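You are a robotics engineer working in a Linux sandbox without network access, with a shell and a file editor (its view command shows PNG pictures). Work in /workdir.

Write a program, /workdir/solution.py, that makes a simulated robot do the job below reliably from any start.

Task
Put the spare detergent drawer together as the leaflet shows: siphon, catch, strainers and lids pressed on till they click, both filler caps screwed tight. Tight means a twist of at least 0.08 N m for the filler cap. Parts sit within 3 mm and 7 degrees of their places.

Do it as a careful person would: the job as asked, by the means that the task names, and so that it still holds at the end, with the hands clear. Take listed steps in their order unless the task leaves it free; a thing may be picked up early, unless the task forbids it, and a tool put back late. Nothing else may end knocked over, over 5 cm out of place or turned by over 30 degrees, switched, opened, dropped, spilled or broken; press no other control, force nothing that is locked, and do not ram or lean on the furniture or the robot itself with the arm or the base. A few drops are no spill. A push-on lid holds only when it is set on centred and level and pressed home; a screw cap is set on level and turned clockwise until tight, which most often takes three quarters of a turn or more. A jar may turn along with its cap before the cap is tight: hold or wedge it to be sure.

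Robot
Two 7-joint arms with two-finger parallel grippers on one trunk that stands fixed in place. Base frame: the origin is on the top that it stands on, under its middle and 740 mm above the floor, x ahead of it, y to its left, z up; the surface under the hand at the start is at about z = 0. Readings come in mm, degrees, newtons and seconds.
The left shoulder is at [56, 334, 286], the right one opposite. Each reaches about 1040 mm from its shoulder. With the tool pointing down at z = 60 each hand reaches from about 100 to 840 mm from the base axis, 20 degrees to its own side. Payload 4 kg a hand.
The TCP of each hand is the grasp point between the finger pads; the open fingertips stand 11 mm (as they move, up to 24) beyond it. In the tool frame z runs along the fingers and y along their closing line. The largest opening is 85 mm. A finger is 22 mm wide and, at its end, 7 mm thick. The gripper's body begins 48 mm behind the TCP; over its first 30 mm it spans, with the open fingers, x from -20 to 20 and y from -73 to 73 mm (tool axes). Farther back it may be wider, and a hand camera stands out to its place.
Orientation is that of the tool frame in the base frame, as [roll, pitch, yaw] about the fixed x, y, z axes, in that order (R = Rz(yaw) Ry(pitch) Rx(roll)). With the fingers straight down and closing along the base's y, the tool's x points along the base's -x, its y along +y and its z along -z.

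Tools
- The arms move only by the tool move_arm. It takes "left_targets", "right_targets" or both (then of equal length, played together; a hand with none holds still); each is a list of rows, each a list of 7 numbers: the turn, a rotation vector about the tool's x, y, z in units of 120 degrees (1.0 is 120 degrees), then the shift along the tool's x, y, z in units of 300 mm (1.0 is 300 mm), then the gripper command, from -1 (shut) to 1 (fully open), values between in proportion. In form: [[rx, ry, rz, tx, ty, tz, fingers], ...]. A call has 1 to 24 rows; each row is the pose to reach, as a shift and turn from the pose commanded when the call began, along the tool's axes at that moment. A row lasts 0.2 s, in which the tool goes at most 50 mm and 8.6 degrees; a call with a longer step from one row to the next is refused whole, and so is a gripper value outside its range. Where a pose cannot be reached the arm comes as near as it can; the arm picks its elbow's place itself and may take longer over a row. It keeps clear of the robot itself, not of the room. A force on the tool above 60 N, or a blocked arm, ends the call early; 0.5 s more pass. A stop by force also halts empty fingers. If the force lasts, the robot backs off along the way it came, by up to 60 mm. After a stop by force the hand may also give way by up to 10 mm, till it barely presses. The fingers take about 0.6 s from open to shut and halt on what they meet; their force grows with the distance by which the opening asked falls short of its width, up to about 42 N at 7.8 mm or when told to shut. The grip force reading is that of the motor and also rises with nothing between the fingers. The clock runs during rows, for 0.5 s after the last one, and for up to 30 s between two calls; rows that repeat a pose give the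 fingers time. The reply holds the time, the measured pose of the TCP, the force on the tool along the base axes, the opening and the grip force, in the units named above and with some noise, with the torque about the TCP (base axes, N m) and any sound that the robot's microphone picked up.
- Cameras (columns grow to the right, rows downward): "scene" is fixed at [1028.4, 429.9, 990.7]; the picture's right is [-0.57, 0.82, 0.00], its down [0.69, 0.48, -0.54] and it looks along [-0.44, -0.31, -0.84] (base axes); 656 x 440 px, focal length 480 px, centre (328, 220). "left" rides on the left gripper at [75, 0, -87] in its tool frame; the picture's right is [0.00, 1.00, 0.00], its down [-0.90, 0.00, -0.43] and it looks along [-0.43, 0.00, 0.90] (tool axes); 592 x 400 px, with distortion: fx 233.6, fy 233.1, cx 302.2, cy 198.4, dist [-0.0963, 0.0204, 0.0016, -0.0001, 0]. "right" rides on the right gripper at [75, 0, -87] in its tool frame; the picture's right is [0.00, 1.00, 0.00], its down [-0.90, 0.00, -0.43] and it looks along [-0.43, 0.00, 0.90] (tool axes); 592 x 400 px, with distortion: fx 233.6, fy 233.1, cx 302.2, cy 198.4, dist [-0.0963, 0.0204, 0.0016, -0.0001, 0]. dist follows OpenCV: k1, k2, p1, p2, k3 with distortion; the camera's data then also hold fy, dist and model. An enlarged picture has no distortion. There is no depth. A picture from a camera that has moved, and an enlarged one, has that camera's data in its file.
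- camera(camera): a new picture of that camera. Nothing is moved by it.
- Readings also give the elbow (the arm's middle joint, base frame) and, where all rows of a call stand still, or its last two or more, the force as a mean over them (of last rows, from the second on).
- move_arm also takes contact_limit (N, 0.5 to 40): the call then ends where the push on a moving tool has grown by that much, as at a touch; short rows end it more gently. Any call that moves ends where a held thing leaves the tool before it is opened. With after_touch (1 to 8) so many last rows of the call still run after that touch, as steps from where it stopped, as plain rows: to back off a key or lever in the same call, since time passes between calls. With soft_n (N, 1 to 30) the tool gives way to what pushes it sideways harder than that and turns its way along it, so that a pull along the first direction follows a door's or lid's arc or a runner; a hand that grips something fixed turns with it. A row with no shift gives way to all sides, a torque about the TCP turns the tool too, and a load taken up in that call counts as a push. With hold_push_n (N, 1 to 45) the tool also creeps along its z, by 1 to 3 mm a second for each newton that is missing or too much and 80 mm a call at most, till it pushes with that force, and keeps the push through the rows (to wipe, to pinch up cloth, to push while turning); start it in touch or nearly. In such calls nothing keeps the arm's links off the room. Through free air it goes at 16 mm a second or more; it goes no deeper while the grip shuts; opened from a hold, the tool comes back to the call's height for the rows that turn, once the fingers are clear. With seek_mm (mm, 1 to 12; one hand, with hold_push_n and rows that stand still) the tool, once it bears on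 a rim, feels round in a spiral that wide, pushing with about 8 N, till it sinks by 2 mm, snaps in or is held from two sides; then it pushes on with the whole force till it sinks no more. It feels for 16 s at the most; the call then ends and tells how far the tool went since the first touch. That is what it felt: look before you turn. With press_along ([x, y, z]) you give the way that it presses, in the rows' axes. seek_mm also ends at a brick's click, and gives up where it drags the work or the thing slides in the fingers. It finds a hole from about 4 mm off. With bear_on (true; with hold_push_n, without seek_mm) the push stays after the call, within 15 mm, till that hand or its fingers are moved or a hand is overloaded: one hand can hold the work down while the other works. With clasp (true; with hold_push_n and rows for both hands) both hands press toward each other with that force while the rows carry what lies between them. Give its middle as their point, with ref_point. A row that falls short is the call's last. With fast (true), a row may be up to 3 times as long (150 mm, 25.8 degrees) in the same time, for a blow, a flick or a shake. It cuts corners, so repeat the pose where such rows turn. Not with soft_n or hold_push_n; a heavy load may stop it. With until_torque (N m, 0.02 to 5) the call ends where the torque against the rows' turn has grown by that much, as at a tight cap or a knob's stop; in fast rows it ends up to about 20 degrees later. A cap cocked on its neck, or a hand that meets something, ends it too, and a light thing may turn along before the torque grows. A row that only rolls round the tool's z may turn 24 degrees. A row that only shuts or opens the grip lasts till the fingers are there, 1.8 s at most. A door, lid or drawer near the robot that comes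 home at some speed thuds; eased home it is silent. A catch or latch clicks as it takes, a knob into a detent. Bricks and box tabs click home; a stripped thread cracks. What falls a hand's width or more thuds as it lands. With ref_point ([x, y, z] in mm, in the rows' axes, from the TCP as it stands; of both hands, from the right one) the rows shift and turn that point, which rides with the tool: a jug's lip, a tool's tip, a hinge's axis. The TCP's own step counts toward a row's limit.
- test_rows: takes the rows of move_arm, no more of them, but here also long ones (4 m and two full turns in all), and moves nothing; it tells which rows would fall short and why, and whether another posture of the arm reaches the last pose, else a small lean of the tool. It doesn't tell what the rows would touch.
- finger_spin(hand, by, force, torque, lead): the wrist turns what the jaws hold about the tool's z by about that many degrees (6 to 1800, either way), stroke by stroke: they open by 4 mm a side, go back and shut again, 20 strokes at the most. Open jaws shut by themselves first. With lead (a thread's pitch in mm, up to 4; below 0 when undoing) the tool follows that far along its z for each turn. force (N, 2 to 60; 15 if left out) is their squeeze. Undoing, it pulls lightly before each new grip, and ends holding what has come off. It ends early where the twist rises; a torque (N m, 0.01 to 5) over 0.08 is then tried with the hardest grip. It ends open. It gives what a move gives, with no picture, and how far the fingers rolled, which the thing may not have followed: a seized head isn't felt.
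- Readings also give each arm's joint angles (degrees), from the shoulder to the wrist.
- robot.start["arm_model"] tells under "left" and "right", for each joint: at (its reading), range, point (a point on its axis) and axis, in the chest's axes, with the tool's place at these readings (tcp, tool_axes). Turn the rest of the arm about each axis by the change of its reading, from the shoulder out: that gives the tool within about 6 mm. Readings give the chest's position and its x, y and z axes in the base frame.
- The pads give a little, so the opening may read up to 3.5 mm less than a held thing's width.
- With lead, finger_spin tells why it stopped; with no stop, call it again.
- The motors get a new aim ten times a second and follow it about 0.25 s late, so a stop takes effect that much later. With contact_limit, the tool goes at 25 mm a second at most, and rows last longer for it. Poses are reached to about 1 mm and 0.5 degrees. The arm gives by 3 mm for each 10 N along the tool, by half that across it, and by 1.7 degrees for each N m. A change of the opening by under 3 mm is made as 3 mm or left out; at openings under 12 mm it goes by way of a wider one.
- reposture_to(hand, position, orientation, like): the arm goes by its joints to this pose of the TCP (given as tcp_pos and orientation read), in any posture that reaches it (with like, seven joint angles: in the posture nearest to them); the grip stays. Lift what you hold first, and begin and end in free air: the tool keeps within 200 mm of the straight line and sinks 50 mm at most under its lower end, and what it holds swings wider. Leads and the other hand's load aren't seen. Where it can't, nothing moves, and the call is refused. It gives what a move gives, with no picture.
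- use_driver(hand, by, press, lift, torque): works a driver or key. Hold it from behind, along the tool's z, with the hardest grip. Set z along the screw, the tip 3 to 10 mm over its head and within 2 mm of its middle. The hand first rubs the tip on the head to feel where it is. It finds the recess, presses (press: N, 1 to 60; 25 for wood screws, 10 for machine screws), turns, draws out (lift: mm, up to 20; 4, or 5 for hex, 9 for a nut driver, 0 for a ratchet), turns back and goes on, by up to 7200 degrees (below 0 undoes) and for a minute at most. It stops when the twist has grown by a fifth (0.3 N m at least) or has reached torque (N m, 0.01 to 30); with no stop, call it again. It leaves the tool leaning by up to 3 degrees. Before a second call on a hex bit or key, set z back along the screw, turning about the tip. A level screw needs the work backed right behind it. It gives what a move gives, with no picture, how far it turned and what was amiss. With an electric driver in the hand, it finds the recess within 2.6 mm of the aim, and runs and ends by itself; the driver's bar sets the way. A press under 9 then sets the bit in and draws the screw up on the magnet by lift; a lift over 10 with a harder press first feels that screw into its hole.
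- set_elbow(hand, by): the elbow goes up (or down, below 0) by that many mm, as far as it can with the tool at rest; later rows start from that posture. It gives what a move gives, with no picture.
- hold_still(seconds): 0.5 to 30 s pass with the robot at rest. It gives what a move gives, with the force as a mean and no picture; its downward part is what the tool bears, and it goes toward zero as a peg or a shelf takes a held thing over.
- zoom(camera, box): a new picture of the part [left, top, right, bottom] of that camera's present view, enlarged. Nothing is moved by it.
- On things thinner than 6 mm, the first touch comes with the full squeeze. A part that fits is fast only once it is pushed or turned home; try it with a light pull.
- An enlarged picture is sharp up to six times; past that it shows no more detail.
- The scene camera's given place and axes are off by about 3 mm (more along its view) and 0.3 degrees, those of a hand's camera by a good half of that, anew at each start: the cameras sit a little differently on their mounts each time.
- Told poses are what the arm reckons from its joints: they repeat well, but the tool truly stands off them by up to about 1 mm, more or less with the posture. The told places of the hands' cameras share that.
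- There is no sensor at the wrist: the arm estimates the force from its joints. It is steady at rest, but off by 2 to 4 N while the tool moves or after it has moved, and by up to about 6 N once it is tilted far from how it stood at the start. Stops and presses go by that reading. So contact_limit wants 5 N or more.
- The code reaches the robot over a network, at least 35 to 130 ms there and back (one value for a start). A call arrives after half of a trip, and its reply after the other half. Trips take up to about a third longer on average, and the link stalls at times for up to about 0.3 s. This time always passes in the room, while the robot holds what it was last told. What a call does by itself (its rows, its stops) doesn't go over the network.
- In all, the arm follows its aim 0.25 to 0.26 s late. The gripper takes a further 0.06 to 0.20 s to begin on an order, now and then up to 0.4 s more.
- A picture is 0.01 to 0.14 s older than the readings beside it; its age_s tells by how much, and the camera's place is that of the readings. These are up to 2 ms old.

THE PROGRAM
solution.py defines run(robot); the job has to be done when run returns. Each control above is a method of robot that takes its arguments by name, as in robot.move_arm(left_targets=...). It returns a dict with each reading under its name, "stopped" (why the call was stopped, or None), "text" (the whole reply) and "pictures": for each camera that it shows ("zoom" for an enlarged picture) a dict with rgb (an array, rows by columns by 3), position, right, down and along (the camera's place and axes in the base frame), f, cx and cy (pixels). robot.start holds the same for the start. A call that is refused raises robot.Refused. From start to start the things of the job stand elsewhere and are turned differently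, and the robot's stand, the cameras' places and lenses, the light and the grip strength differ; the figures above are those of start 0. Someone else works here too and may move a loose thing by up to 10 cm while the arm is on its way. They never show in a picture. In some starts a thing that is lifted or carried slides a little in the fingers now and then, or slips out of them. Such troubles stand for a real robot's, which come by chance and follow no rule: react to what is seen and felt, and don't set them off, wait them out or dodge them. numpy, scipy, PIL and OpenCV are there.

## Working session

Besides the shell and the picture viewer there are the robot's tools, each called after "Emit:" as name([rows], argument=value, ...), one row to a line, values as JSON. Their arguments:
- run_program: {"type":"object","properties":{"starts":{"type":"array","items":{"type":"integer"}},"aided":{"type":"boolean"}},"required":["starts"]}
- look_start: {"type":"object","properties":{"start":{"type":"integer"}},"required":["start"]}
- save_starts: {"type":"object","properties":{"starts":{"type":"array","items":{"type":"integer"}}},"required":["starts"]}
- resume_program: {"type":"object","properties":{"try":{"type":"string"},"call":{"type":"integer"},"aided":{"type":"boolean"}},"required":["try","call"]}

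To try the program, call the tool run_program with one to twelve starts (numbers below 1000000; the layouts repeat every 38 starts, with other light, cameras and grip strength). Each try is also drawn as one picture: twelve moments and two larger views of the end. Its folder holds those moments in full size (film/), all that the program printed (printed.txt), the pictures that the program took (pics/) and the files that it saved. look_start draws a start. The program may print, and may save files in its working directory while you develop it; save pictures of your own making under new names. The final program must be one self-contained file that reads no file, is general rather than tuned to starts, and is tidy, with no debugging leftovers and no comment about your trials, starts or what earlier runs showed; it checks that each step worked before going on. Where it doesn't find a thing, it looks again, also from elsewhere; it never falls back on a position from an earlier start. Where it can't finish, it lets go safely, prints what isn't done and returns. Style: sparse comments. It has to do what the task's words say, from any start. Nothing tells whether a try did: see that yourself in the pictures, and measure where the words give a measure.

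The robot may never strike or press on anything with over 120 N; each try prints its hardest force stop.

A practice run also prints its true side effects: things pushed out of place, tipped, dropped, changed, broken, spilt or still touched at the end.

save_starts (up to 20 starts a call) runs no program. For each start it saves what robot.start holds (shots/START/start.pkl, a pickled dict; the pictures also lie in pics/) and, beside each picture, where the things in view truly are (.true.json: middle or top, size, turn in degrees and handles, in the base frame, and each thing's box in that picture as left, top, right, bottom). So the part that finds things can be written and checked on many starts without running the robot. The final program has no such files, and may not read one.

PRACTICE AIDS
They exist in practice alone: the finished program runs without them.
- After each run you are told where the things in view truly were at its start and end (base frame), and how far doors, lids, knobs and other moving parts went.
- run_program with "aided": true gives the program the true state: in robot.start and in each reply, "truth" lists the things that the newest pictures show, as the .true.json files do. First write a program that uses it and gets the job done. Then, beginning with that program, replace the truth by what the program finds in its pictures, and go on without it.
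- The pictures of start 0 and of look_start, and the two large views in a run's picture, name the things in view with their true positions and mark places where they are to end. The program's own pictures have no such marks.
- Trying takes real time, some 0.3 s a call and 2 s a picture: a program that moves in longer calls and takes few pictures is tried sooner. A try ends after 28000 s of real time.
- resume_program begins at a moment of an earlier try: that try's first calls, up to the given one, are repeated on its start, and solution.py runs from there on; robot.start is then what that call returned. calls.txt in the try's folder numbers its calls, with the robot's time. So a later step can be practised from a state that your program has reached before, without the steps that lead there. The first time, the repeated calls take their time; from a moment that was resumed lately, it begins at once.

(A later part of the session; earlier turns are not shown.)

```bash
cd /workdir && wc -l src/*.py && ls dev && ls runs | tail -20 && cat src/i_job.py
```

```text
   241 src/a_geometry.py
   303 src/b_parts.py
   188 src/c_vision.py
    87 src/d_arm.py
   156 src/e_hand.py
   343 src/f_plan.py
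   134 src/g_search.py
   388 src/h_sight.py
   385 src/i_job.py
  2225 total
base0.py
build.py
cases.py
e1.py
e10.py
e11.py
e12.py
e13.py
e14.py
e15.py
e16.py
e17.py
e18.py
e19.py
e2.py
e20.py
e21.py
e3.py
e4.py
e5.py
e6.py
e7.py
e8.py
e9.py
epi.py
fails.py
fake.py
fast.py
head.py
large.py
lib.py
off.py
replay.py
rescan.py
rescore.py
rests.py
setup.py
shot.py
showcase.py
spy.py
sub.py
truth.py
why.py
044_start409
044_start415
044_start416
044_start446
045_start456
045_start457
045_start458
045_start459
045_start460
045_start463
045_start464
045_start465
045_start467
045_start469
045_start475
045_start478
046_start456
046_start457
046_start475
047_start475


# ---------------------------------------------------------------- the job

class Job(Sight):
    def close_on(self, hand, part, width, sure=Z):
        """Grip a part whose place is known best along the tool's direction sure."""
        hand.grip(0)
        if not width - 4 < hand.opening < width + 2.5:
            closed = hand.opening
            hand.grip(max(closed, width) + 2 * PLAY)
            raise Trouble(f'the fingers closed to {closed:.0f} mm on the {part.name}')
        part.put(part.T, hand)
        hand.load, hand.held_width = part, hand.opening
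        part.gripped, part.sure, part.trust, part.mishaps = part.local, unit(sure * (1, 0, 1)), 1.0, 0

    def let_go(self, hand, base=None):
        part, hand.load = hand.load, None
        if part.base is hand:
            part.put(part.T, base)
        hand.grip(hand.opening + 2 * PLAY)

    def free_height(self, hand, tool, top):
        """How far above a tool pose the hand and its load are still well clear of everything."""
        heights = np.arange(0, top, 3.0)
        boxes = hand.boxes().at(shifted(np.tile(tool, (len(heights), 1, 1)), heights[:, None] * Z))
        near = (boxes.gap(self.room.obstacles()) < 6) | (lowest(boxes) < 10)
        return heights[near].max(initial=0) + 3

    def take(self, part, leg):
        """Pick a part up; if it lies otherwise than planned for, only note how it lies."""
        take, i = leg.take, leg.index
        hand, width, rise = take.hand, take.grasps.widths[i], take.rise[i]
        planned = part.T @ take.turn[i]

        def lying():
            turns = part.T @ part.kind.symmetries
            return turns[angle_between(turns, planned).argmin()]

        def tool(height=0.0):
            return shifted(lying() @ take.grasps.poses[i], height * Z)

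        self.travel(hand, tool(rise), take.q[i], tool())
        hand.grip(width + 2 * PLAY)
        if part.base is None:
            self.scan(hand, hand.look(), [part])
        if not part.known or not hand.is_at(tool(rise), 10):
            return
        hand.move(tool(rise))
        height = self.free_height(hand, tool(), rise)
        hand.approach(tool(height))
        found = self.identify(part, [hand.look(around(part.shape, part.T, 12))], part.T, 0.6)
        if found.worth < 0.15 and found.score < self.SHARP:
            raise Trouble(f'the {part.name} is no longer where it was')
        part.put(found.T)
        if not hand.is_at(tool(height), 15):
            return self.rise(hand)
        hand.approach(tool(height))
        if gripper_boxes(width).at(tool()).gap(self.room.obstacles(part))[0] < -0.5:
            hand.grip(width + 2 * LEAST_PLAY)
        part.glimpses = []
        hand.move(tool(), contact_limit=12)
        self.close_on(hand, part, width, hand.T[2, :3])
        self.rise(hand)
        self.check_load(hand)

    def roomier_place(self, part, planner):
        """The twist that takes a part that is hemmed in to where a hand can take it, or else toward more room."""
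        obstacles, choices = self.room.obstacles(part), []
        now = part.shape.boxes.at(part.T).gap(obstacles)[0]
        for bearing, by, swing in itertools.product(range(0, 360, 20), (12, 28, 50), range(-40, 41, 20)):
            twist = np.r_[by * turn(Z, bearing) @ X, np.radians(swing) * Z]
            poses = np.array([twisted(part.T, share * twist, part.middle) for share in (0.3, 0.65, 1)])
            way = part.shape.boxes.at(poses)
            gaps = np.minimum(way.gap(obstacles, 30.0), self.room.wall_gap(way))
            if gaps.min() > min(now, 0) - 1:
                choices.append((0.1 * by + 0.1 * abs(swing) - gaps[-1], twist))
        if not choices:
            raise Trouble(f'the {part.name} is wedged in')
        twists = [twist for _, twist in sorted(choices, key=lambda choice: choice[0])]
        good = (twist for twist in twists[:50:2] if feasible(planner.at_rest(twisted(part.T, twist, part.middle))))
        return next(good, twists[0])

    def work_free(self, part, planner):
        """Drag a part that neither hand can take, with the shut fingertips on top of it."""
        middle, T, twist = part.middle, part.T, self.roomier_place(part, planner)
        top = middle + (part.shape.boxes.at(T).beyond(Z[None])[0, 0] - middle[2]) * Z
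        tools = [pose(turn(Z, yaw) @ turn(Y, 180 + lean), top) @ pose(p=-(fingertip(0) + 4) * Z)
                 for yaw in range(0, 360, 30) for lean in (0, -25, 25)]
        touches = Grasps((inverse(T) @ tool, 0, 0.0) for tool in tools)
        offers = [Offers(self.room, hand, part, T, touches, 0.1) for hand in self.hands]
        offer = min(offers, key=lambda offer: offer.cost.min())
        if not feasible([offer]):
            part.forget()
            raise Trouble(f'neither hand can get at the {part.name}')
        hand, i = offer.hand, offer.cost.argmin()
        tool = T @ offer.turn[i] @ touches.poses[i]
        self.travel(hand, shifted(tool, offer.rise[i] * Z), offer.q[i], tool)
        hand.grip(0)
        part.tumbled = True
        self.scan(hand, hand.look(), [part])
        if part.known and np.abs(part.middle - middle).max() < 4 and np.abs(part.T[2, 2] - T[2, 2]) < 0.15:
            part.glimpses = []
            hand.approach(shifted(tool, 8 * Z))
            hand.feel(shifted(tool, (middle[2] - top[2] - 8) * Z), 2, contact_limit=6)
            hand.feel(twisted(hand.aim, twist, middle), 4, hold_push_n=8, press_along=(-hand.T[2, :3]).tolist())
            self.rise(hand)
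            self.scan(hand, hand.look(), [part])

    def hand_over(self, part, meeting):
        first, second = part.base, part.base.other

        def tool(distance):
            return part.T @ meeting.grasp @ pose(p=-distance * Z)

        self.travel(first, meeting.giving, meeting.first)
        self.check_load(first)
        self.travel(second, tool(70), meeting.second)
        second.grip(meeting.width + 2 * PLAY)
        start = second.aim
        try:
            for distance in (70, 28):
                if distance < 70:
                    second.approach(tool(distance))
                views = [second.look(around(part.shape, part.T, 8))]
                found = self.measure(part, views, spread(1.2, 0.7))
                if found.score < 0.35:
                    raise Trouble(f'the {second.name} hand does not see the {part.name}')
                self.note_hold(part, found, views)
            second.move(tool(0), contact_limit=10)
            self.close_on(second, part, meeting.width)
        except Trouble:
            second.feel(start, 20)
            raise
        self.let_go(first)
        first.move(first.aim @ pose(p=-70 * Z), 20)
        self.check_load(second)

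    def set_down(self, part, leg):
        hand, give = part.base, leg.give

        def tool(height=0.0):
            return shifted(leg.target @ give.turn[0] @ inverse(part.local), height * Z)

        self.travel(hand, tool(give.rise[0]), give.q[0], tool())
        hand.approach(tool(self.free_height(hand, tool(), give.rise[0]) + 10))
        hand.feel(tool(-4), 3, contact_limit=6)
        self.let_go(hand)
        part.put(leg.target)
        self.rise(hand)

    def feel_in(self, hand, part, tool):
        """Dip the part at likely spots round its reckoned seat until it gets past the rim."""
        seat, ahead = part.home[:3, :3], hand.T[:3, 0] * (1, 1, 0)
        random = np.random.default_rng(0)
        guesses = random.normal(size=(900, 2)) * 0.7 + random.normal(size=(900, 1)) * 0.8 * (unit(ahead) @ seat)[:2]
        guesses = np.r_[[[0, 0]], guesses[:700], np.clip(2.2 * guesses[700:], -4.5, 4.5)]
        chances = np.ones(len(guesses))
        nearness = np.exp(-(((guesses[:, None] - guesses) / part.play) ** 2).sum(-1) / 2)
        for attempt in range(20):
            spot = seat[:, :2] @ guesses[(nearness @ chances).argmax() if attempt else 0]
            hand.move(shifted(tool(part.entry + 2.5), spot), 6, **({} if attempt else {'contact_limit': 18}))
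            hand.feel(shifted(tool(part.entry - 4), spot), 1.2, contact_limit=6)
            if part.offset[2] < part.entry - 3:
                return
            chances *= 1 - 0.95 * np.exp(-(((guesses - part.offset[:2]) / part.play) ** 4).sum(-1))
        raise Trouble(f'the {part.name} does not go into its place')

    def press(self, hand, clicks):
        """Push harder and harder until there is a click, making up for the arm's giving way sideways."""
        start, rest = hand.T[:3, 3], hand.force
        inward = (hand.arm.shoulder - start) * (1, 1, 0) / 750
        aside, per_newton = np.zeros(3), 0.2 * inward * (inward @ inward)
        for force in (12, 20, 28, 36, 45):
            if hand.clicks > clicks:
                break
            hand.push(force, aside=force * per_newton - aside)
            aside = force * per_newton
            per_newton = (aside + ((hand.force - rest) / 6 + start - hand.T[:3, 3]) * (1, 1, 0)) / force
        if hand.clicks <= clicks:
            hand.feel(shifted(hand.aim, -2.5 * Z), 0.5, 3)
        hand.push(8, 4, aside=-0.75 * aside)
        return hand.clicks > clicks

    def press_on_top(self, hand, part, clicks):
        """Press a part that stands in its seat with the shut fingertips."""
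        top = apply(part.home, part.shape.high * Z)
        self.rise(hand, top[2] + 20)
        hand.grip(0)
        tip = apply(hand.T, (-9 * np.clip(4 * hand.T[2, 0], -1, 1), 0, fingertip(0)))
        over = shifted(hand.T, top - tip)
        hand.approach(shifted(over, 10 * Z))
        hand.feel(shifted(over, -4 * Z), 2, contact_limit=6)
        return self.press(hand, clicks)

    def is_tight(self, hand):
        """Grip the cap, pin the drawer to the table through it and feel whether the cap resists turning."""
        hand.grip(0)
        hand.push(15, 5)
        start = hand.moment[2]
        for _ in range(6):
            hand.push(15, 3, 2)
            if hand.moment[2] - start > 0.35:
                break
        tight = hand.moment[2] - start > 0.35
        hand.push(1, 4)
        return tight

    def screw(self, hand, part):
        self.let_go(hand, part.parent)
        for _ in range(7):
            reply = hand.call('finger_spin', hand=hand.name, by=180, torque=0.06, lead=3)
            hand.set_fingers(hand.opening)
            self.check_drawer(hand, part)
            if reply['stopped']:
                tight = self.is_tight(hand)
                hand.grip(hand.opening + 2 * PLAY)
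                if tight:
                    return
        raise Trouble(f'the {part.name} does not get tight')

    def insert(self, part, give):
        """Put a held part in its place; if things stand otherwise than planned for, only note how."""
        hand, rise = part.base, give.rise[0]

        def tool(height=0.0):
            return shifted(part.home @ give.turn[0], height * Z) @ inverse(part.local)

        if part.joint == 'screw':
            sweep = hand.boxes().at(tool() @ part.kind.symmetries[::2]).flat()
            if sweep.gap(self.room.other_arm(hand, 20))[0] < 0:
                self.make_way(hand.other, sweep)
        self.travel(hand, tool(rise), give.q[0], tool())
        for close in (False, True):
            if close:
                hand.move(tool(rise))
                hand.approach(tool(self.free_height(hand, tool(), rise)))
            before = tool()
            self.check_load(hand)
            self.check_drawer(hand, part)
            if np.linalg.norm((tool() - before)[:3, 3]) > 12 or angle_between(tool(), before) > 8:
                return self.rise(hand)
        clicks = hand.clicks
        self.feel_in(hand, part, tool)
        hand.feel(shifted(hand.aim, -(part.offset[2] + 1) * Z), 4, contact_limit=8)
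        if part.joint == 'screw':
            self.screw(hand, part)
        elif part.joint == 'click':
            self.press(hand, clicks)
            self.let_go(hand, part.parent)
            part.put(part.home, part.parent)
            if hand.clicks <= clicks and not self.press_on_top(hand, part, clicks):
                raise Trouble(f'the {part.name} does not click')
        else:
            if part.offset[2] > 2:
                hand.push(12)
                hand.push(1, 5)
            if part.offset[2] > 3.5:
                raise Trouble(f'the {part.name} sticks on its way in')
            self.let_go(hand, part.parent)
        part.put(part.home, part.parent)
        part.fast, part.tumbled = True, False
        self.rise(hand, 130)
        self.check_drawer(hand, part)
        if part.joint == 'loose':
            views = [hand.look(around(part.shape, part.T, 10))]
            if self.measure(part, views, spread((0.7, 0.7, 2), 1)).score < 0.2:
                part.forget()
                raise Trouble(f'the {part.name} has not stayed in its place')

    def better_place(self, waiting):
        """A pose near the drawer's own at which the hands can reach the seats of some parts."""
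        tray, now = self.tray, self.tray.T
        built, drawer = self.built()
        seats = apply(inverse(now), [apply(part.home, part.shape.middle) for part in waiting])
        shoulders = np.array([hand.arm.shoulder for hand in self.hands])
        obstacles, choices = self.room.obstacles(*built), []
        for bearing, by, swing in itertools.product(range(0, 360, 20), (20, 40, 65, 90), range(-27, 28, 9)):
            twist = np.r_[by * turn(Z, bearing) @ X, np.radians(swing) * Z]
            way = np.array([twisted(now, share * twist, now[:3, 3]) for share in (0.35, 0.7, 1)])
            radii = np.linalg.norm((apply(way[-1], seats)[:, None] - shoulders)[..., :2], axis=-1)
            room = np.minimum(radii - 245, 715 - radii).max(1).min()
            if drawer.boxes.at(way).gap(obstacles).min() > 2:
                choices.append((0.15 * by + 0.2 * abs(swing) - min(room, 13), way[-1]))
        for _, T in sorted(choices, key=lambda choice: choice[0])[:40]:
            tray.put(T)
            good = all(Planner(self.room, part).can_seat() for part in waiting)
            tray.put(now)
            if good:
                return T
        raise Trouble(f'the place of the {waiting[0].name} is out of reach')

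    def slide_drawer(self):
        """Slide the drawer a little by its flap, away from the arm that it stands too close to."""
        flap = self.parts[0]
        target = self.better_place([part for part in self.parts if not part.fast])
        take = min(Planner(self.room, flap).at_rest(flap.T), key=lambda offer: offer.cost.min())
        hand, i = take.hand, take.cost.argmin()
        if not flap.fast or not np.isfinite(take.cost[i]):
            raise Trouble('the drawer cannot be slid')

        def tool(height=0.0):
            return shifted(flap.T @ take.turn[i] @ take.grasps.poses[i], height * Z)

        self.travel(hand, tool(take.rise[i]), take.q[i], tool())
        hand.grip(take.grasps.widths[i] + 2 * PLAY)
        self.check_drawer(hand, flap)
        hand.move(tool(take.rise[i]))
        hand.move(tool(), contact_limit=12)
        hand.grip(0)
        self.tray.put(target)
        hand.feel(tool(), 3, contact_limit=20)
        hand.grip(take.grasps.widths[i] + 2 * PLAY)
        self.rise(hand, 130)
        self.check_drawer(hand, flap)

    def recover(self, part):
        """After a step has gone wrong: see who still holds what, and get the hands clear."""
        part.mishaps += 1
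        for hand in self.hands:
            with contextlib.suppress(Trouble):
                if hand.load:
                    hand.feel(hand.aim, stay=3)
            with contextlib.suppress(Trouble):
                self.rise(hand)

    def bring(self, part):
        """Take the steps that get a part into its place, and others where they fail."""
        failures = 0
        for step in range(40):
            if part.fast:
                return
            try:
                if not part.known:
                    part.tumbled = True
                    centre, radius = (self.tray.middle, 450) if part.last_seen is None else (part.last_seen, 130)
                    self.search([part], centre * (1, 1, 0), radius + 50 * failures, (200, 330), [])
                held, planner = part.base in self.hands, Planner(self.room, part, failures + step // 8)
                if not held and not planner.can_seat():
                    self.slide_drawer()
                    continue
                if not feasible(planner.takes):
                    self.work_free(part, planner)
                    continue
                leg = planner.next_leg(held and part.mishaps > 1)
                if not held:
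                    self.take(part, leg)
                elif leg.meeting:
                    self.hand_over(part, leg.meeting)
                elif leg.target is not None:
                    self.set_down(part, leg)
                else:
                    self.insert(part, leg.give)
            except Trouble:
                failures += 1
                if failures > 12:
                    raise
                self.recover(part)
        raise Trouble(f'the {part.name} does not get to its place')

    def withdraw(self):
        """Set down what is still held and get the hands clear."""
        for hand in self.hands:
            with contextlib.suppress(Trouble):
                leg = hand.load and Planner(self.room, hand.load).next_leg(by_table=True)
                if leg and leg.target is not None:
                    self.set_down(hand.load, leg)
            with contextlib.suppress(Trouble):
                if hand.load:
                    hand.feel(shifted(hand.aim, -lowest(hand.boxes().at(hand.T))[0] * Z), contact_limit=6)
                    self.let_go(hand)
                self.rise(hand, 180)


def run(robot):
    job = Job(robot)
    try:
        job.survey()
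        for part in job.parts:
            job.bring(part)
    except Exception as trouble:
        print(f'Stopped: {trouble}.')
    job.withdraw()
    undone = [part.name for part in job.parts if not part.fast]
    print('Not done: ' + ', '.join(undone) + '.' if undone else 'The drawer is put together.')
```

```bash
cd /workdir && cat src/f_plan.py
```

```text
# ---------------------------------------------------------------- free space and routes

TRAVEL = 98.0  # height that clears every part
OVERHEAD = Boxes(*zip(block(3000, (-150, 2000), (810, 1500)).box))
SWIVELS = np.array([-50.0, -30, -15, 0, 15, 30, 50])


def lowest(boxes):
    return -boxes.beyond(-Z[None])[:, 0]


class Room:
    """What is known to stand in the way."""

    def __init__(self, hands, leaflet, things):
        self.hands, self.leaflet, self.things = hands, leaflet, things
        self.clutter, self.table = [], [hand.arm.shoulder[:2] for hand in hands]
        lean = turn(Y, -13.8)
        mast = [block((-118, 68), 58, (78, 102)), block((-230, -50), 160, (720, 920)),
                Solid(block(38, 38, (0, 680)).points @ lean.T + (-12, 0, 95), axes=lean)]
        self.mast = Shape(mast + [lathe([(110, 0), (110, 80)])], step=200)
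        self.fixtures = Boxes(*zip(*(solid.box for solid in mast))) + balls([(0, 0, z) for z in (10, 35, 60)], 53)
        for hand in hands:
            column = [np.r_[hand.arm.shoulder[:2], z] for z in range(10, 240, 30)]
            self.fixtures += balls(column + [hand.arm.shoulder], [50] * len(column) + [70])
        self.floor_plan = np.empty((0, 2))
        for hand in hands:
            self.widen(hand.arm.shoulder[None], 110)
            self.widen(hand.body(hand.q).poses[0, :, :3, 3], 75)

    def widen(self, points, radius):
        """Walls lie outside the convex outline of all that stands in the room."""
        discs = (points[:, None, :2] + circle(2 * radius, 0, sides=12)[:, :2]).reshape(-1, 2)
        hull = ConvexHull(np.r_[self.floor_plan, discs])
        self.floor_plan = hull.points[hull.vertices]
        self.outward, self.extent = np.c_[hull.equations[:, :2], np.zeros(len(hull.equations))], -hull.equations[:, 2]

    def take_in(self, thing):
        """A thing that lies on the table shows that there is table, and room round it."""
        if thing is self.leaflet:
            self.widen(apply(thing.T, thing.shape.corners), 1)
        elif thing.tumbled:
            back = self.leaflet.T[:3, 1]  # it may have rolled right up to the wall there
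            excess = max(thing.middle @ back + 90 - (self.floor_plan @ back[:2]).max(), 0)
            if thing.trust > SURE:
                self.widen(thing.middle[None] - excess * back, 90)
        else:
            self.widen(thing.middle[None], 90 if thing.last_seen is not None else 130)
            self.table.append(thing.middle[:2])

    def wall_gap(self, boxes, bold=True):
        """The gap to that outline; if bold, it lies farther out on the side from which the leaflet is read."""
        leeway = 130 * (1 - self.outward @ self.leaflet.T[:3, 1]) if bold and self.leaflet.known else 0
        return (self.extent + leeway - boxes.beyond(self.outward)).min(1)

    def tall(self):
        """The robot's own trunk, the leaflet, and the room above it, where a shelf may hang on the wall."""
        if not self.leaflet.known:
            return self.fixtures + OVERHEAD.at(pose(p=-1000 * Y))
        return self.fixtures + (self.leaflet.shape.boxes.at(np.eye(4), 6) + OVERHEAD).at(self.leaflet.T)

    def obstacles(self, *without, clutter=True):
        standing = [t for t in self.things if t.known and t not in without and t.base not in self.hands]
        return sum([t.shape.boxes.at(t.T) for t in standing] + self.clutter * clutter, self.tall())

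    def screens(self, without=()):
        """The shapes and poses of what may hide a thing from a camera."""
        known = [t for t in self.things + [self.leaflet] if t.known and t not in without]
        return [(t.shape, t.T) for t in known] + [(self.mast, np.eye(4))]

    def gap(self, hand, q, fixed):
        body = hand.body(q)
        return np.minimum.reduce([body.gap(fixed), self.wall_gap(body) + 15, lowest(body) - 70])

    def other_arm(self, hand, margin):
        body = hand.other.body(hand.other.q)
        return Boxes(body.poses[0], body.half, body.margin + margin)

    def postures(self, hand, tools, ends=None):
        """Cost and joint angles of the best posture for each tool pose, from which its end can be reached."""
        arm, count = hand.arm, len(tools)
        swivel = np.tile(SWIVELS, count)
        cost, q = 0.012 * np.abs(swivel), None
        for T in (tools,) if ends is None else (ends, tools):
            last, q = q, arm.postures(np.repeat(T, len(SWIVELS), 0), swivel)
            room = np.minimum(arm.room(q), np.minimum(q[:, 3], np.abs(q[:, 5])) - 6)
            cost += np.where(room < 4, np.inf, 0.004 * np.maximum(22 - room, 0) ** 2)
            cost[np.abs(q - (q if last is None else last))[:, 3:].max(1) > 60] = np.inf
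            live = np.flatnonzero(np.isfinite(cost))
            if len(live):
                links = arm.links(q[live])[0]
                gap = np.minimum.reduce([links.gap(self.tall()), self.wall_gap(links), lowest(links) - 80])
                cost[live] += np.where(gap < 0, np.inf, 0.03 * np.maximum(15 - gap, 0) ** 2)
                cost[live] -= 0.03 * np.minimum(self.wall_gap(links, False), 0)
            risk = 0.012 * (30 - gripper_boxes(40).at(T).gap(self.fixtures, 30.0)) ** 2
            for missed in hand.missed:
                apart = np.linalg.norm(T[:, :3, 3] - missed[:3, 3], axis=1) / 70 + angle_between(T, missed) / 40
                risk += 8 * np.exp(-apart ** 2)
            cost += np.repeat(risk, len(SWIVELS))
        cost += 0.004 * np.abs(q - hand.q).max(1)
        best = cost.reshape(count, -1).argmin(1) + len(SWIVELS) * np.arange(count)
        return cost[best], q[best]

    def route(self, hand, goal):
        """Postures to pass through on the way to the goal, or None: a lazy search over via points."""
        arm, fixed = hand.arm, self.obstacles() + self.other_arm(hand, 15)
        ends = np.array([hand.q, goal])
        end_gaps, end_tools = self.gap(hand, ends, fixed), arm.forward(ends)[2]
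        if end_gaps[1] < -3:
            return None
        random = np.random.default_rng(0)
        raised = [arm.follow(ends, shifted(end_tools, height * Z), 6)[0] for height in (60, 150, 280)]
        between = ends[0] + random.uniform(size=(150, 1)) * (ends[1] - ends[0])
        between += random.normal(size=(150, 7)) * (20, 15, 15, 20, 20, 20, 15) - (0, 10, 0, 15, 0, 0, 0)
        vias = np.vstack(raised + [ends * (1, 0, 1, 0.8, 1, 1, 1), between])
        nodes = np.r_[ends, vias[(arm.room(vias) > 5) & (self.gap(hand, vias, fixed) > 14)][:45]]
        lengths = np.abs(nodes[:, None] - nodes).max(-1) + 20
        checked = set()

        def is_clear(a, b):
            path = nodes[a] + np.linspace(0, 1, int(lengths[a, b] / 1.5))[:, None] * (nodes[b] - nodes[a])
            away = np.linalg.norm(arm.forward(path)[2][:, None, :3, 3] - end_tools[:, :3, 3], axis=-1)
            return (self.gap(hand, path, fixed) > np.minimum(14, (end_gaps - 2 + 0.15 * away).min(1))).all()

        while len(checked) < 200:
            before, chain = dijkstra(lengths, indices=0, return_predecessors=True)[1], [1]
            if before[1] < 0:
                break
            while chain[0]:
                chain.insert(0, before[chain[0]])
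            for a, b in zip(chain, chain[1:]):
                if (a, b) not in checked:
                    checked.add((a, b))
                    if not is_clear(a, b):
                        lengths[a, b] = lengths[b, a] = 0
                        break
            else:
                return nodes[chain[1:]]
        return None

    def refuges(self, hand, avoid):
        """High postures of a hand, on its own side, that keep well away from some boxes; the nearest first."""
        random = np.random.default_rng(0)
        upright = random.uniform((-170, -20, 0, 20, 0, 50, 0), (170, 20, 0, 100, 0, 100, 0), (1500, 7))
        q = hand.q + random.uniform(size=upright.shape) ** 0.7 * (upright - hand.q) * (1, 1, 1, 1, 1, 1, 0)
        q = q[hand.arm.room(q) > 10]
        q = q[(self.gap(hand, q, self.tall()) > 14) & (lowest(hand.body(q)) > 200)]
        gap = hand.body(q).gap(avoid, 120.0)
        side = hand.arm.forward(q)[2][:, 1, 3] * np.sign(hand.arm.shoulder[1])
        cost = np.abs(q - hand.q).max(1) - 1.2 * gap + 6 * np.maximum(25 - gap, 0) + 0.5 * np.maximum(120 - side, 0)
        return q[np.argsort(cost)]


# ---------------------------------------------------------------- choosing grasps

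def cheapest(costs, count):
    order = np.argsort(costs)[:count]
    return order[np.isfinite(costs[order])]


def feasible(offers):
    return any(np.isfinite(offer.cost).any() for offer in offers)


class Offers:
    """For each grasp of a thing at a pose: what it costs a hand, over all symmetric turns of the thing."""

    def __init__(self, room, hand, thing, T, grasps, tilt_cost=0.025, most_tilt=61, squeeze=0.0):
        turns = T @ thing.kind.symmetries
        tools = turns[:, None] @ grasps.poses
        tilt = np.degrees(np.arccos(np.clip(-tools[..., 2, 2], -1, 1)))
        cost, rise = np.where(tilt < most_tilt, tilt_cost * tilt, np.inf), np.zeros(tilt.shape)
        obstacles, slack = room.obstacles(thing), 0 if grasps is thing.kind.grasps else 2.5
        foot = lowest(thing.shape.boxes.at(turns)).max()
        for width in np.unique(grasps.widths):
            live = np.nonzero(np.isfinite(cost) & (grasps.widths == width))
            if len(live[0]):
                gripper = gripper_boxes(width).at(tools[live])
                low = lowest(gripper)
                gap = np.minimum(gripper.gap(obstacles), room.wall_gap(gripper) + 4 * slack)
                narrow = 1.5 * np.exp(-gap.clip(-3) / 2.5) + 8 * (gap < -slack)
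                cost[live] += np.where(np.minimum(gap + squeeze, low - 0.2) < -slack, np.inf, narrow)
                rise[live] = TRAVEL - np.minimum(low, foot)
        live, self.q = np.nonzero(np.isfinite(cost)), np.zeros(cost.shape + (7,))
        if len(live[0]):
            extra, self.q[live] = room.postures(hand, shifted(tools[live], rise[live][:, None] * Z), tools[live])
            cost[live] += extra
        best = cost.argmin(0), np.arange(len(grasps.poses))
        self.hand, self.grasps, self.cost = hand, grasps, cost[best]
        self.turn, self.rise, self.q = thing.kind.symmetries[best[0]], rise[best], self.q[best]


class Leg:
    """The next stretch of a part's way: which hand and grasp, and where it goes from there."""

    def __init__(self, cost, take, index, give=None, target=None, meeting=None):
        self.cost, self.take, self.index, self.give = cost, take, index, give
        self.target, self.meeting = target, meeting


class Planner:
    """Finds a way to a part's seat: straight, by way of the other hand, or by way of the table."""

    HANDOVER, RELAY, DEAD_END = 7.0, 12.0, 100.0

    def __init__(self, room, part, failures=0):
        self.room, self.part = room, part
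        # random extra costs, so that other grasps are tried after a failure
        self.whims = np.random.default_rng(failures).uniform(0, min(failures, 4) * 1.5, len(part.kind.grasps.costs))
        self.seats = {hand: self.at_seat(hand, part.kind.grasps) for hand in room.hands}

    def takes(self):
        part = self.part
        return self.in_hand(part.base) if part.base in self.room.hands else self.at_rest(part.T, PLAY - LEAST_PLAY)

    def can_seat(self):
        return feasible(self.seats.values())

    def at_seat(self, hand, grasps):
        most_tilt = 10 if self.part.joint == 'screw' else 55
        return Offers(self.room, hand, self.part, self.part.home, grasps, 0.08, most_tilt)

    def at_rest(self, T, squeeze=0.0):
        room, part = self.room, self.part
        offers = [Offers(room, hand, part, T, part.kind.grasps, squeeze=squeeze) for hand in room.hands]
        for offer in offers:
            offer.cost = offer.cost + offer.grasps.costs + self.whims
        return offers

    def in_hand(self, hand):
        """The grasp that a hand truly has, as an offer."""
        grasps = Grasps([(inverse(self.part.local), int(round(hand.opening)), 0.0)])
        return [types.SimpleNamespace(hand=hand, grasps=grasps, cost=np.zeros(1))]

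    def next_leg(self, by_table=False):
        takes = self.takes
        best = self.onward(takes, True)
        least = min(take.cost.min() for take in takes)
        if by_table:
            best = min(filter(None, self.relays(takes, True)), key=lambda leg: leg.cost, default=best)
        elif best is None or best.cost > least + self.RELAY + 8:
            best = min(filter(None, [best, *self.relays(takes)]), key=lambda leg: leg.cost, default=None)
        if best is None or best.cost > self.DEAD_END:
            best = min(filter(None, [best, *self.relays(takes, True)]), key=lambda leg: leg.cost, default=None)
        if best is None:
            raise Trouble(f'there is no way to bring the {self.part.name} to its place')
        return best

    def onward(self, takes, with_meeting):
        """The best leg that goes straight to the seat or into the other hand."""
        legs = []
        for take in takes:
            own = take.grasps is not self.part.kind.grasps
            give = self.at_seat(take.hand, take.grasps) if own else self.seats[take.hand]
            cost = take.cost + give.cost + 0.5 * take.grasps.costs
            legs.append(Leg(cost.min(), take, cost.argmin(), give))
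        best = min(legs, key=lambda leg: leg.cost)
        pairs = sorted((pair for take in takes for pair in self.pairs(take)), key=lambda pair: pair[0])
        for cost, take, index, grasp, width in pairs[:10]:
            if cost >= best.cost:
                break
            meeting = self.meeting(take, index, grasp, width) if with_meeting else True
            if meeting:
                return Leg(cost, take, index, meeting=meeting)
        return best if np.isfinite(best.cost) else None

    def pairs(self, take):
        """Grasps for the two hands that leave each other room and do not quite face each other."""
        seat, turns = self.seats[take.hand.other], self.part.kind.symmetries
        turns = turns[::max(1, len(turns) // 4)] if len(take.cost) > 1 else turns
        second = seat.cost + 1.5 * seat.grasps.costs + self.whims
        best = cheapest(second, 24)
        for width in np.unique(seat.grasps.widths[best]):
            rows = best[seat.grasps.widths[best] == width]
            grasps = (turns @ seat.grasps.poses[rows, None]).reshape(-1, 4, 4)
            for i in cheapest(take.cost, 24):
                own = take.grasps.poses[i]
                gap = gripper_boxes(width).at(grasps).gap(gripper_boxes(take.grasps.widths[i]).at(own))
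                facing = np.degrees(np.arccos(np.clip(grasps[:, :3, 2] @ own[:3, 2], -1, 1)))
                cost = np.repeat(second[rows], len(turns)) + 3 * np.exp(-gap / 4) + 0.1 * np.maximum(facing - 125, 0)
                for k in np.flatnonzero((gap > 1.5) & (facing < 153)):
                    yield self.HANDOVER + take.cost[i] + cost[k], take, i, grasps[k], width

    def meeting(self, take, index, grasp, width):
        """Postures in which the second hand can come to its grasp on the part that the first one holds."""
        room, first, second = self.room, take.hand, take.hand.other
        own = take.grasps.poses[index]
        turns = Rotation.random(2500, random_state=0).as_matrix()
        turns = turns[((turns @ own[:3, 2])[:, 2] < -0.1) & ((turns @ grasp[:3, 2])[:, 2] < -0.1)]
        if not len(turns):
            return None
        held = np.tile(np.eye(4), (len(turns), 1, 1))
        held[:, :3, :3] = turns
        held[:, :3, 3] = np.random.default_rng(0).uniform((170, -180, 150), (460, 180, 300), (len(turns), 3))
        giving, taking = held @ own, held @ grasp
        cost_a, qa = room.postures(first, giving, giving @ pose(p=-70 * Z))
        cost_b, qb = room.postures(second, taking @ pose(p=-70 * Z), taking)
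        cost, obstacles = cost_a + cost_b + 0.01 * held[:, 2, 3], room.obstacles(self.part)
        for k in cheapest(cost, 60):
            a = gripper_boxes(take.grasps.widths[index]).at(giving[k]) + self.part.shape.boxes.at(held[k])
            b = gripper_boxes(width).at(taking[k])
            links_a, links_b = first.arm.links(qa[k])[0], second.arm.links(qb[k])[0]
            apart = min(links_b.gap(Boxes(links_a.poses[0], links_a.half, links_a.margin) + a), links_a.gap(b))
            if min(apart, (a + b).gap(obstacles), lowest(a + b) - 85, room.wall_gap(a + b)) > 15:
                return types.SimpleNamespace(giving=giving[k], first=qa[k], second=qb[k], grasp=grasp, width=width)
        return None

    def relays(self, takes, any_way=False):
        """Legs that set the part down on a free spot from which it is easier to go on."""
        room, part = self.room, self.part
        footprint = Delaunay(np.array(room.table))
        spots = np.array(list(itertools.product(range(120, 640, 20), range(-440, 441, 20), [0])), float)
        spots = spots[footprint.find_simplex(spots[:, :2]) >= 0]
        space = balls(spots[:, None] + 20 * Z, 0).gap(room.obstacles(part), 150.0) - part.shape.reach
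        far = np.max([np.linalg.norm(spots - hand.arm.shoulder * (1, 1, 0), axis=1) for hand in room.hands], 0)
        worth = np.minimum(space, 70) - 0.4 * np.maximum(far - 480, 0)
        worth[space <= -0.5 * part.shape.reach] = -np.inf
        lying = min(part.kind.rests, key=lambda rest: np.abs(rest[2, :3] @ part.kind.symmetries[:, :3, :3]
                                                             - part.T[2, :3]).sum(1).min())
        for _ in range(3):
            spot = spots[worth.argmax()]
            worth[np.linalg.norm(spots - spot, axis=1) < 110] = -np.inf
            for rest in (lying, *(r for r in part.kind.rests if r is not lying and (r[2, 2] > 0.99 or any_way))):
                for yaw in range(0, 360 // part.kind.turns if rest[2, 2] > 0.99 else 360, 60):
                    T = pose(turn(Z, yaw), spot) @ rest
                    if part.shape.boxes.at(T).gap(room.obstacles(part))[0] > 12:
                        yield self.relay(takes, T)

    def relay(self, takes, T):
        legs = []
        for take in takes:
            give = Offers(self.room, take.hand, self.part, T, take.grasps)
            cost = take.cost + give.cost + self.RELAY
            legs.append(Leg(cost.min(), take, cost.argmin(), give, T))
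        leg = min(legs, key=lambda leg: leg.cost)
        if not np.isfinite(leg.cost):
            return None
        rest = self.onward(self.at_rest(T), False)
        leg.cost += rest.cost if rest else self.DEAD_END
        return leg
```

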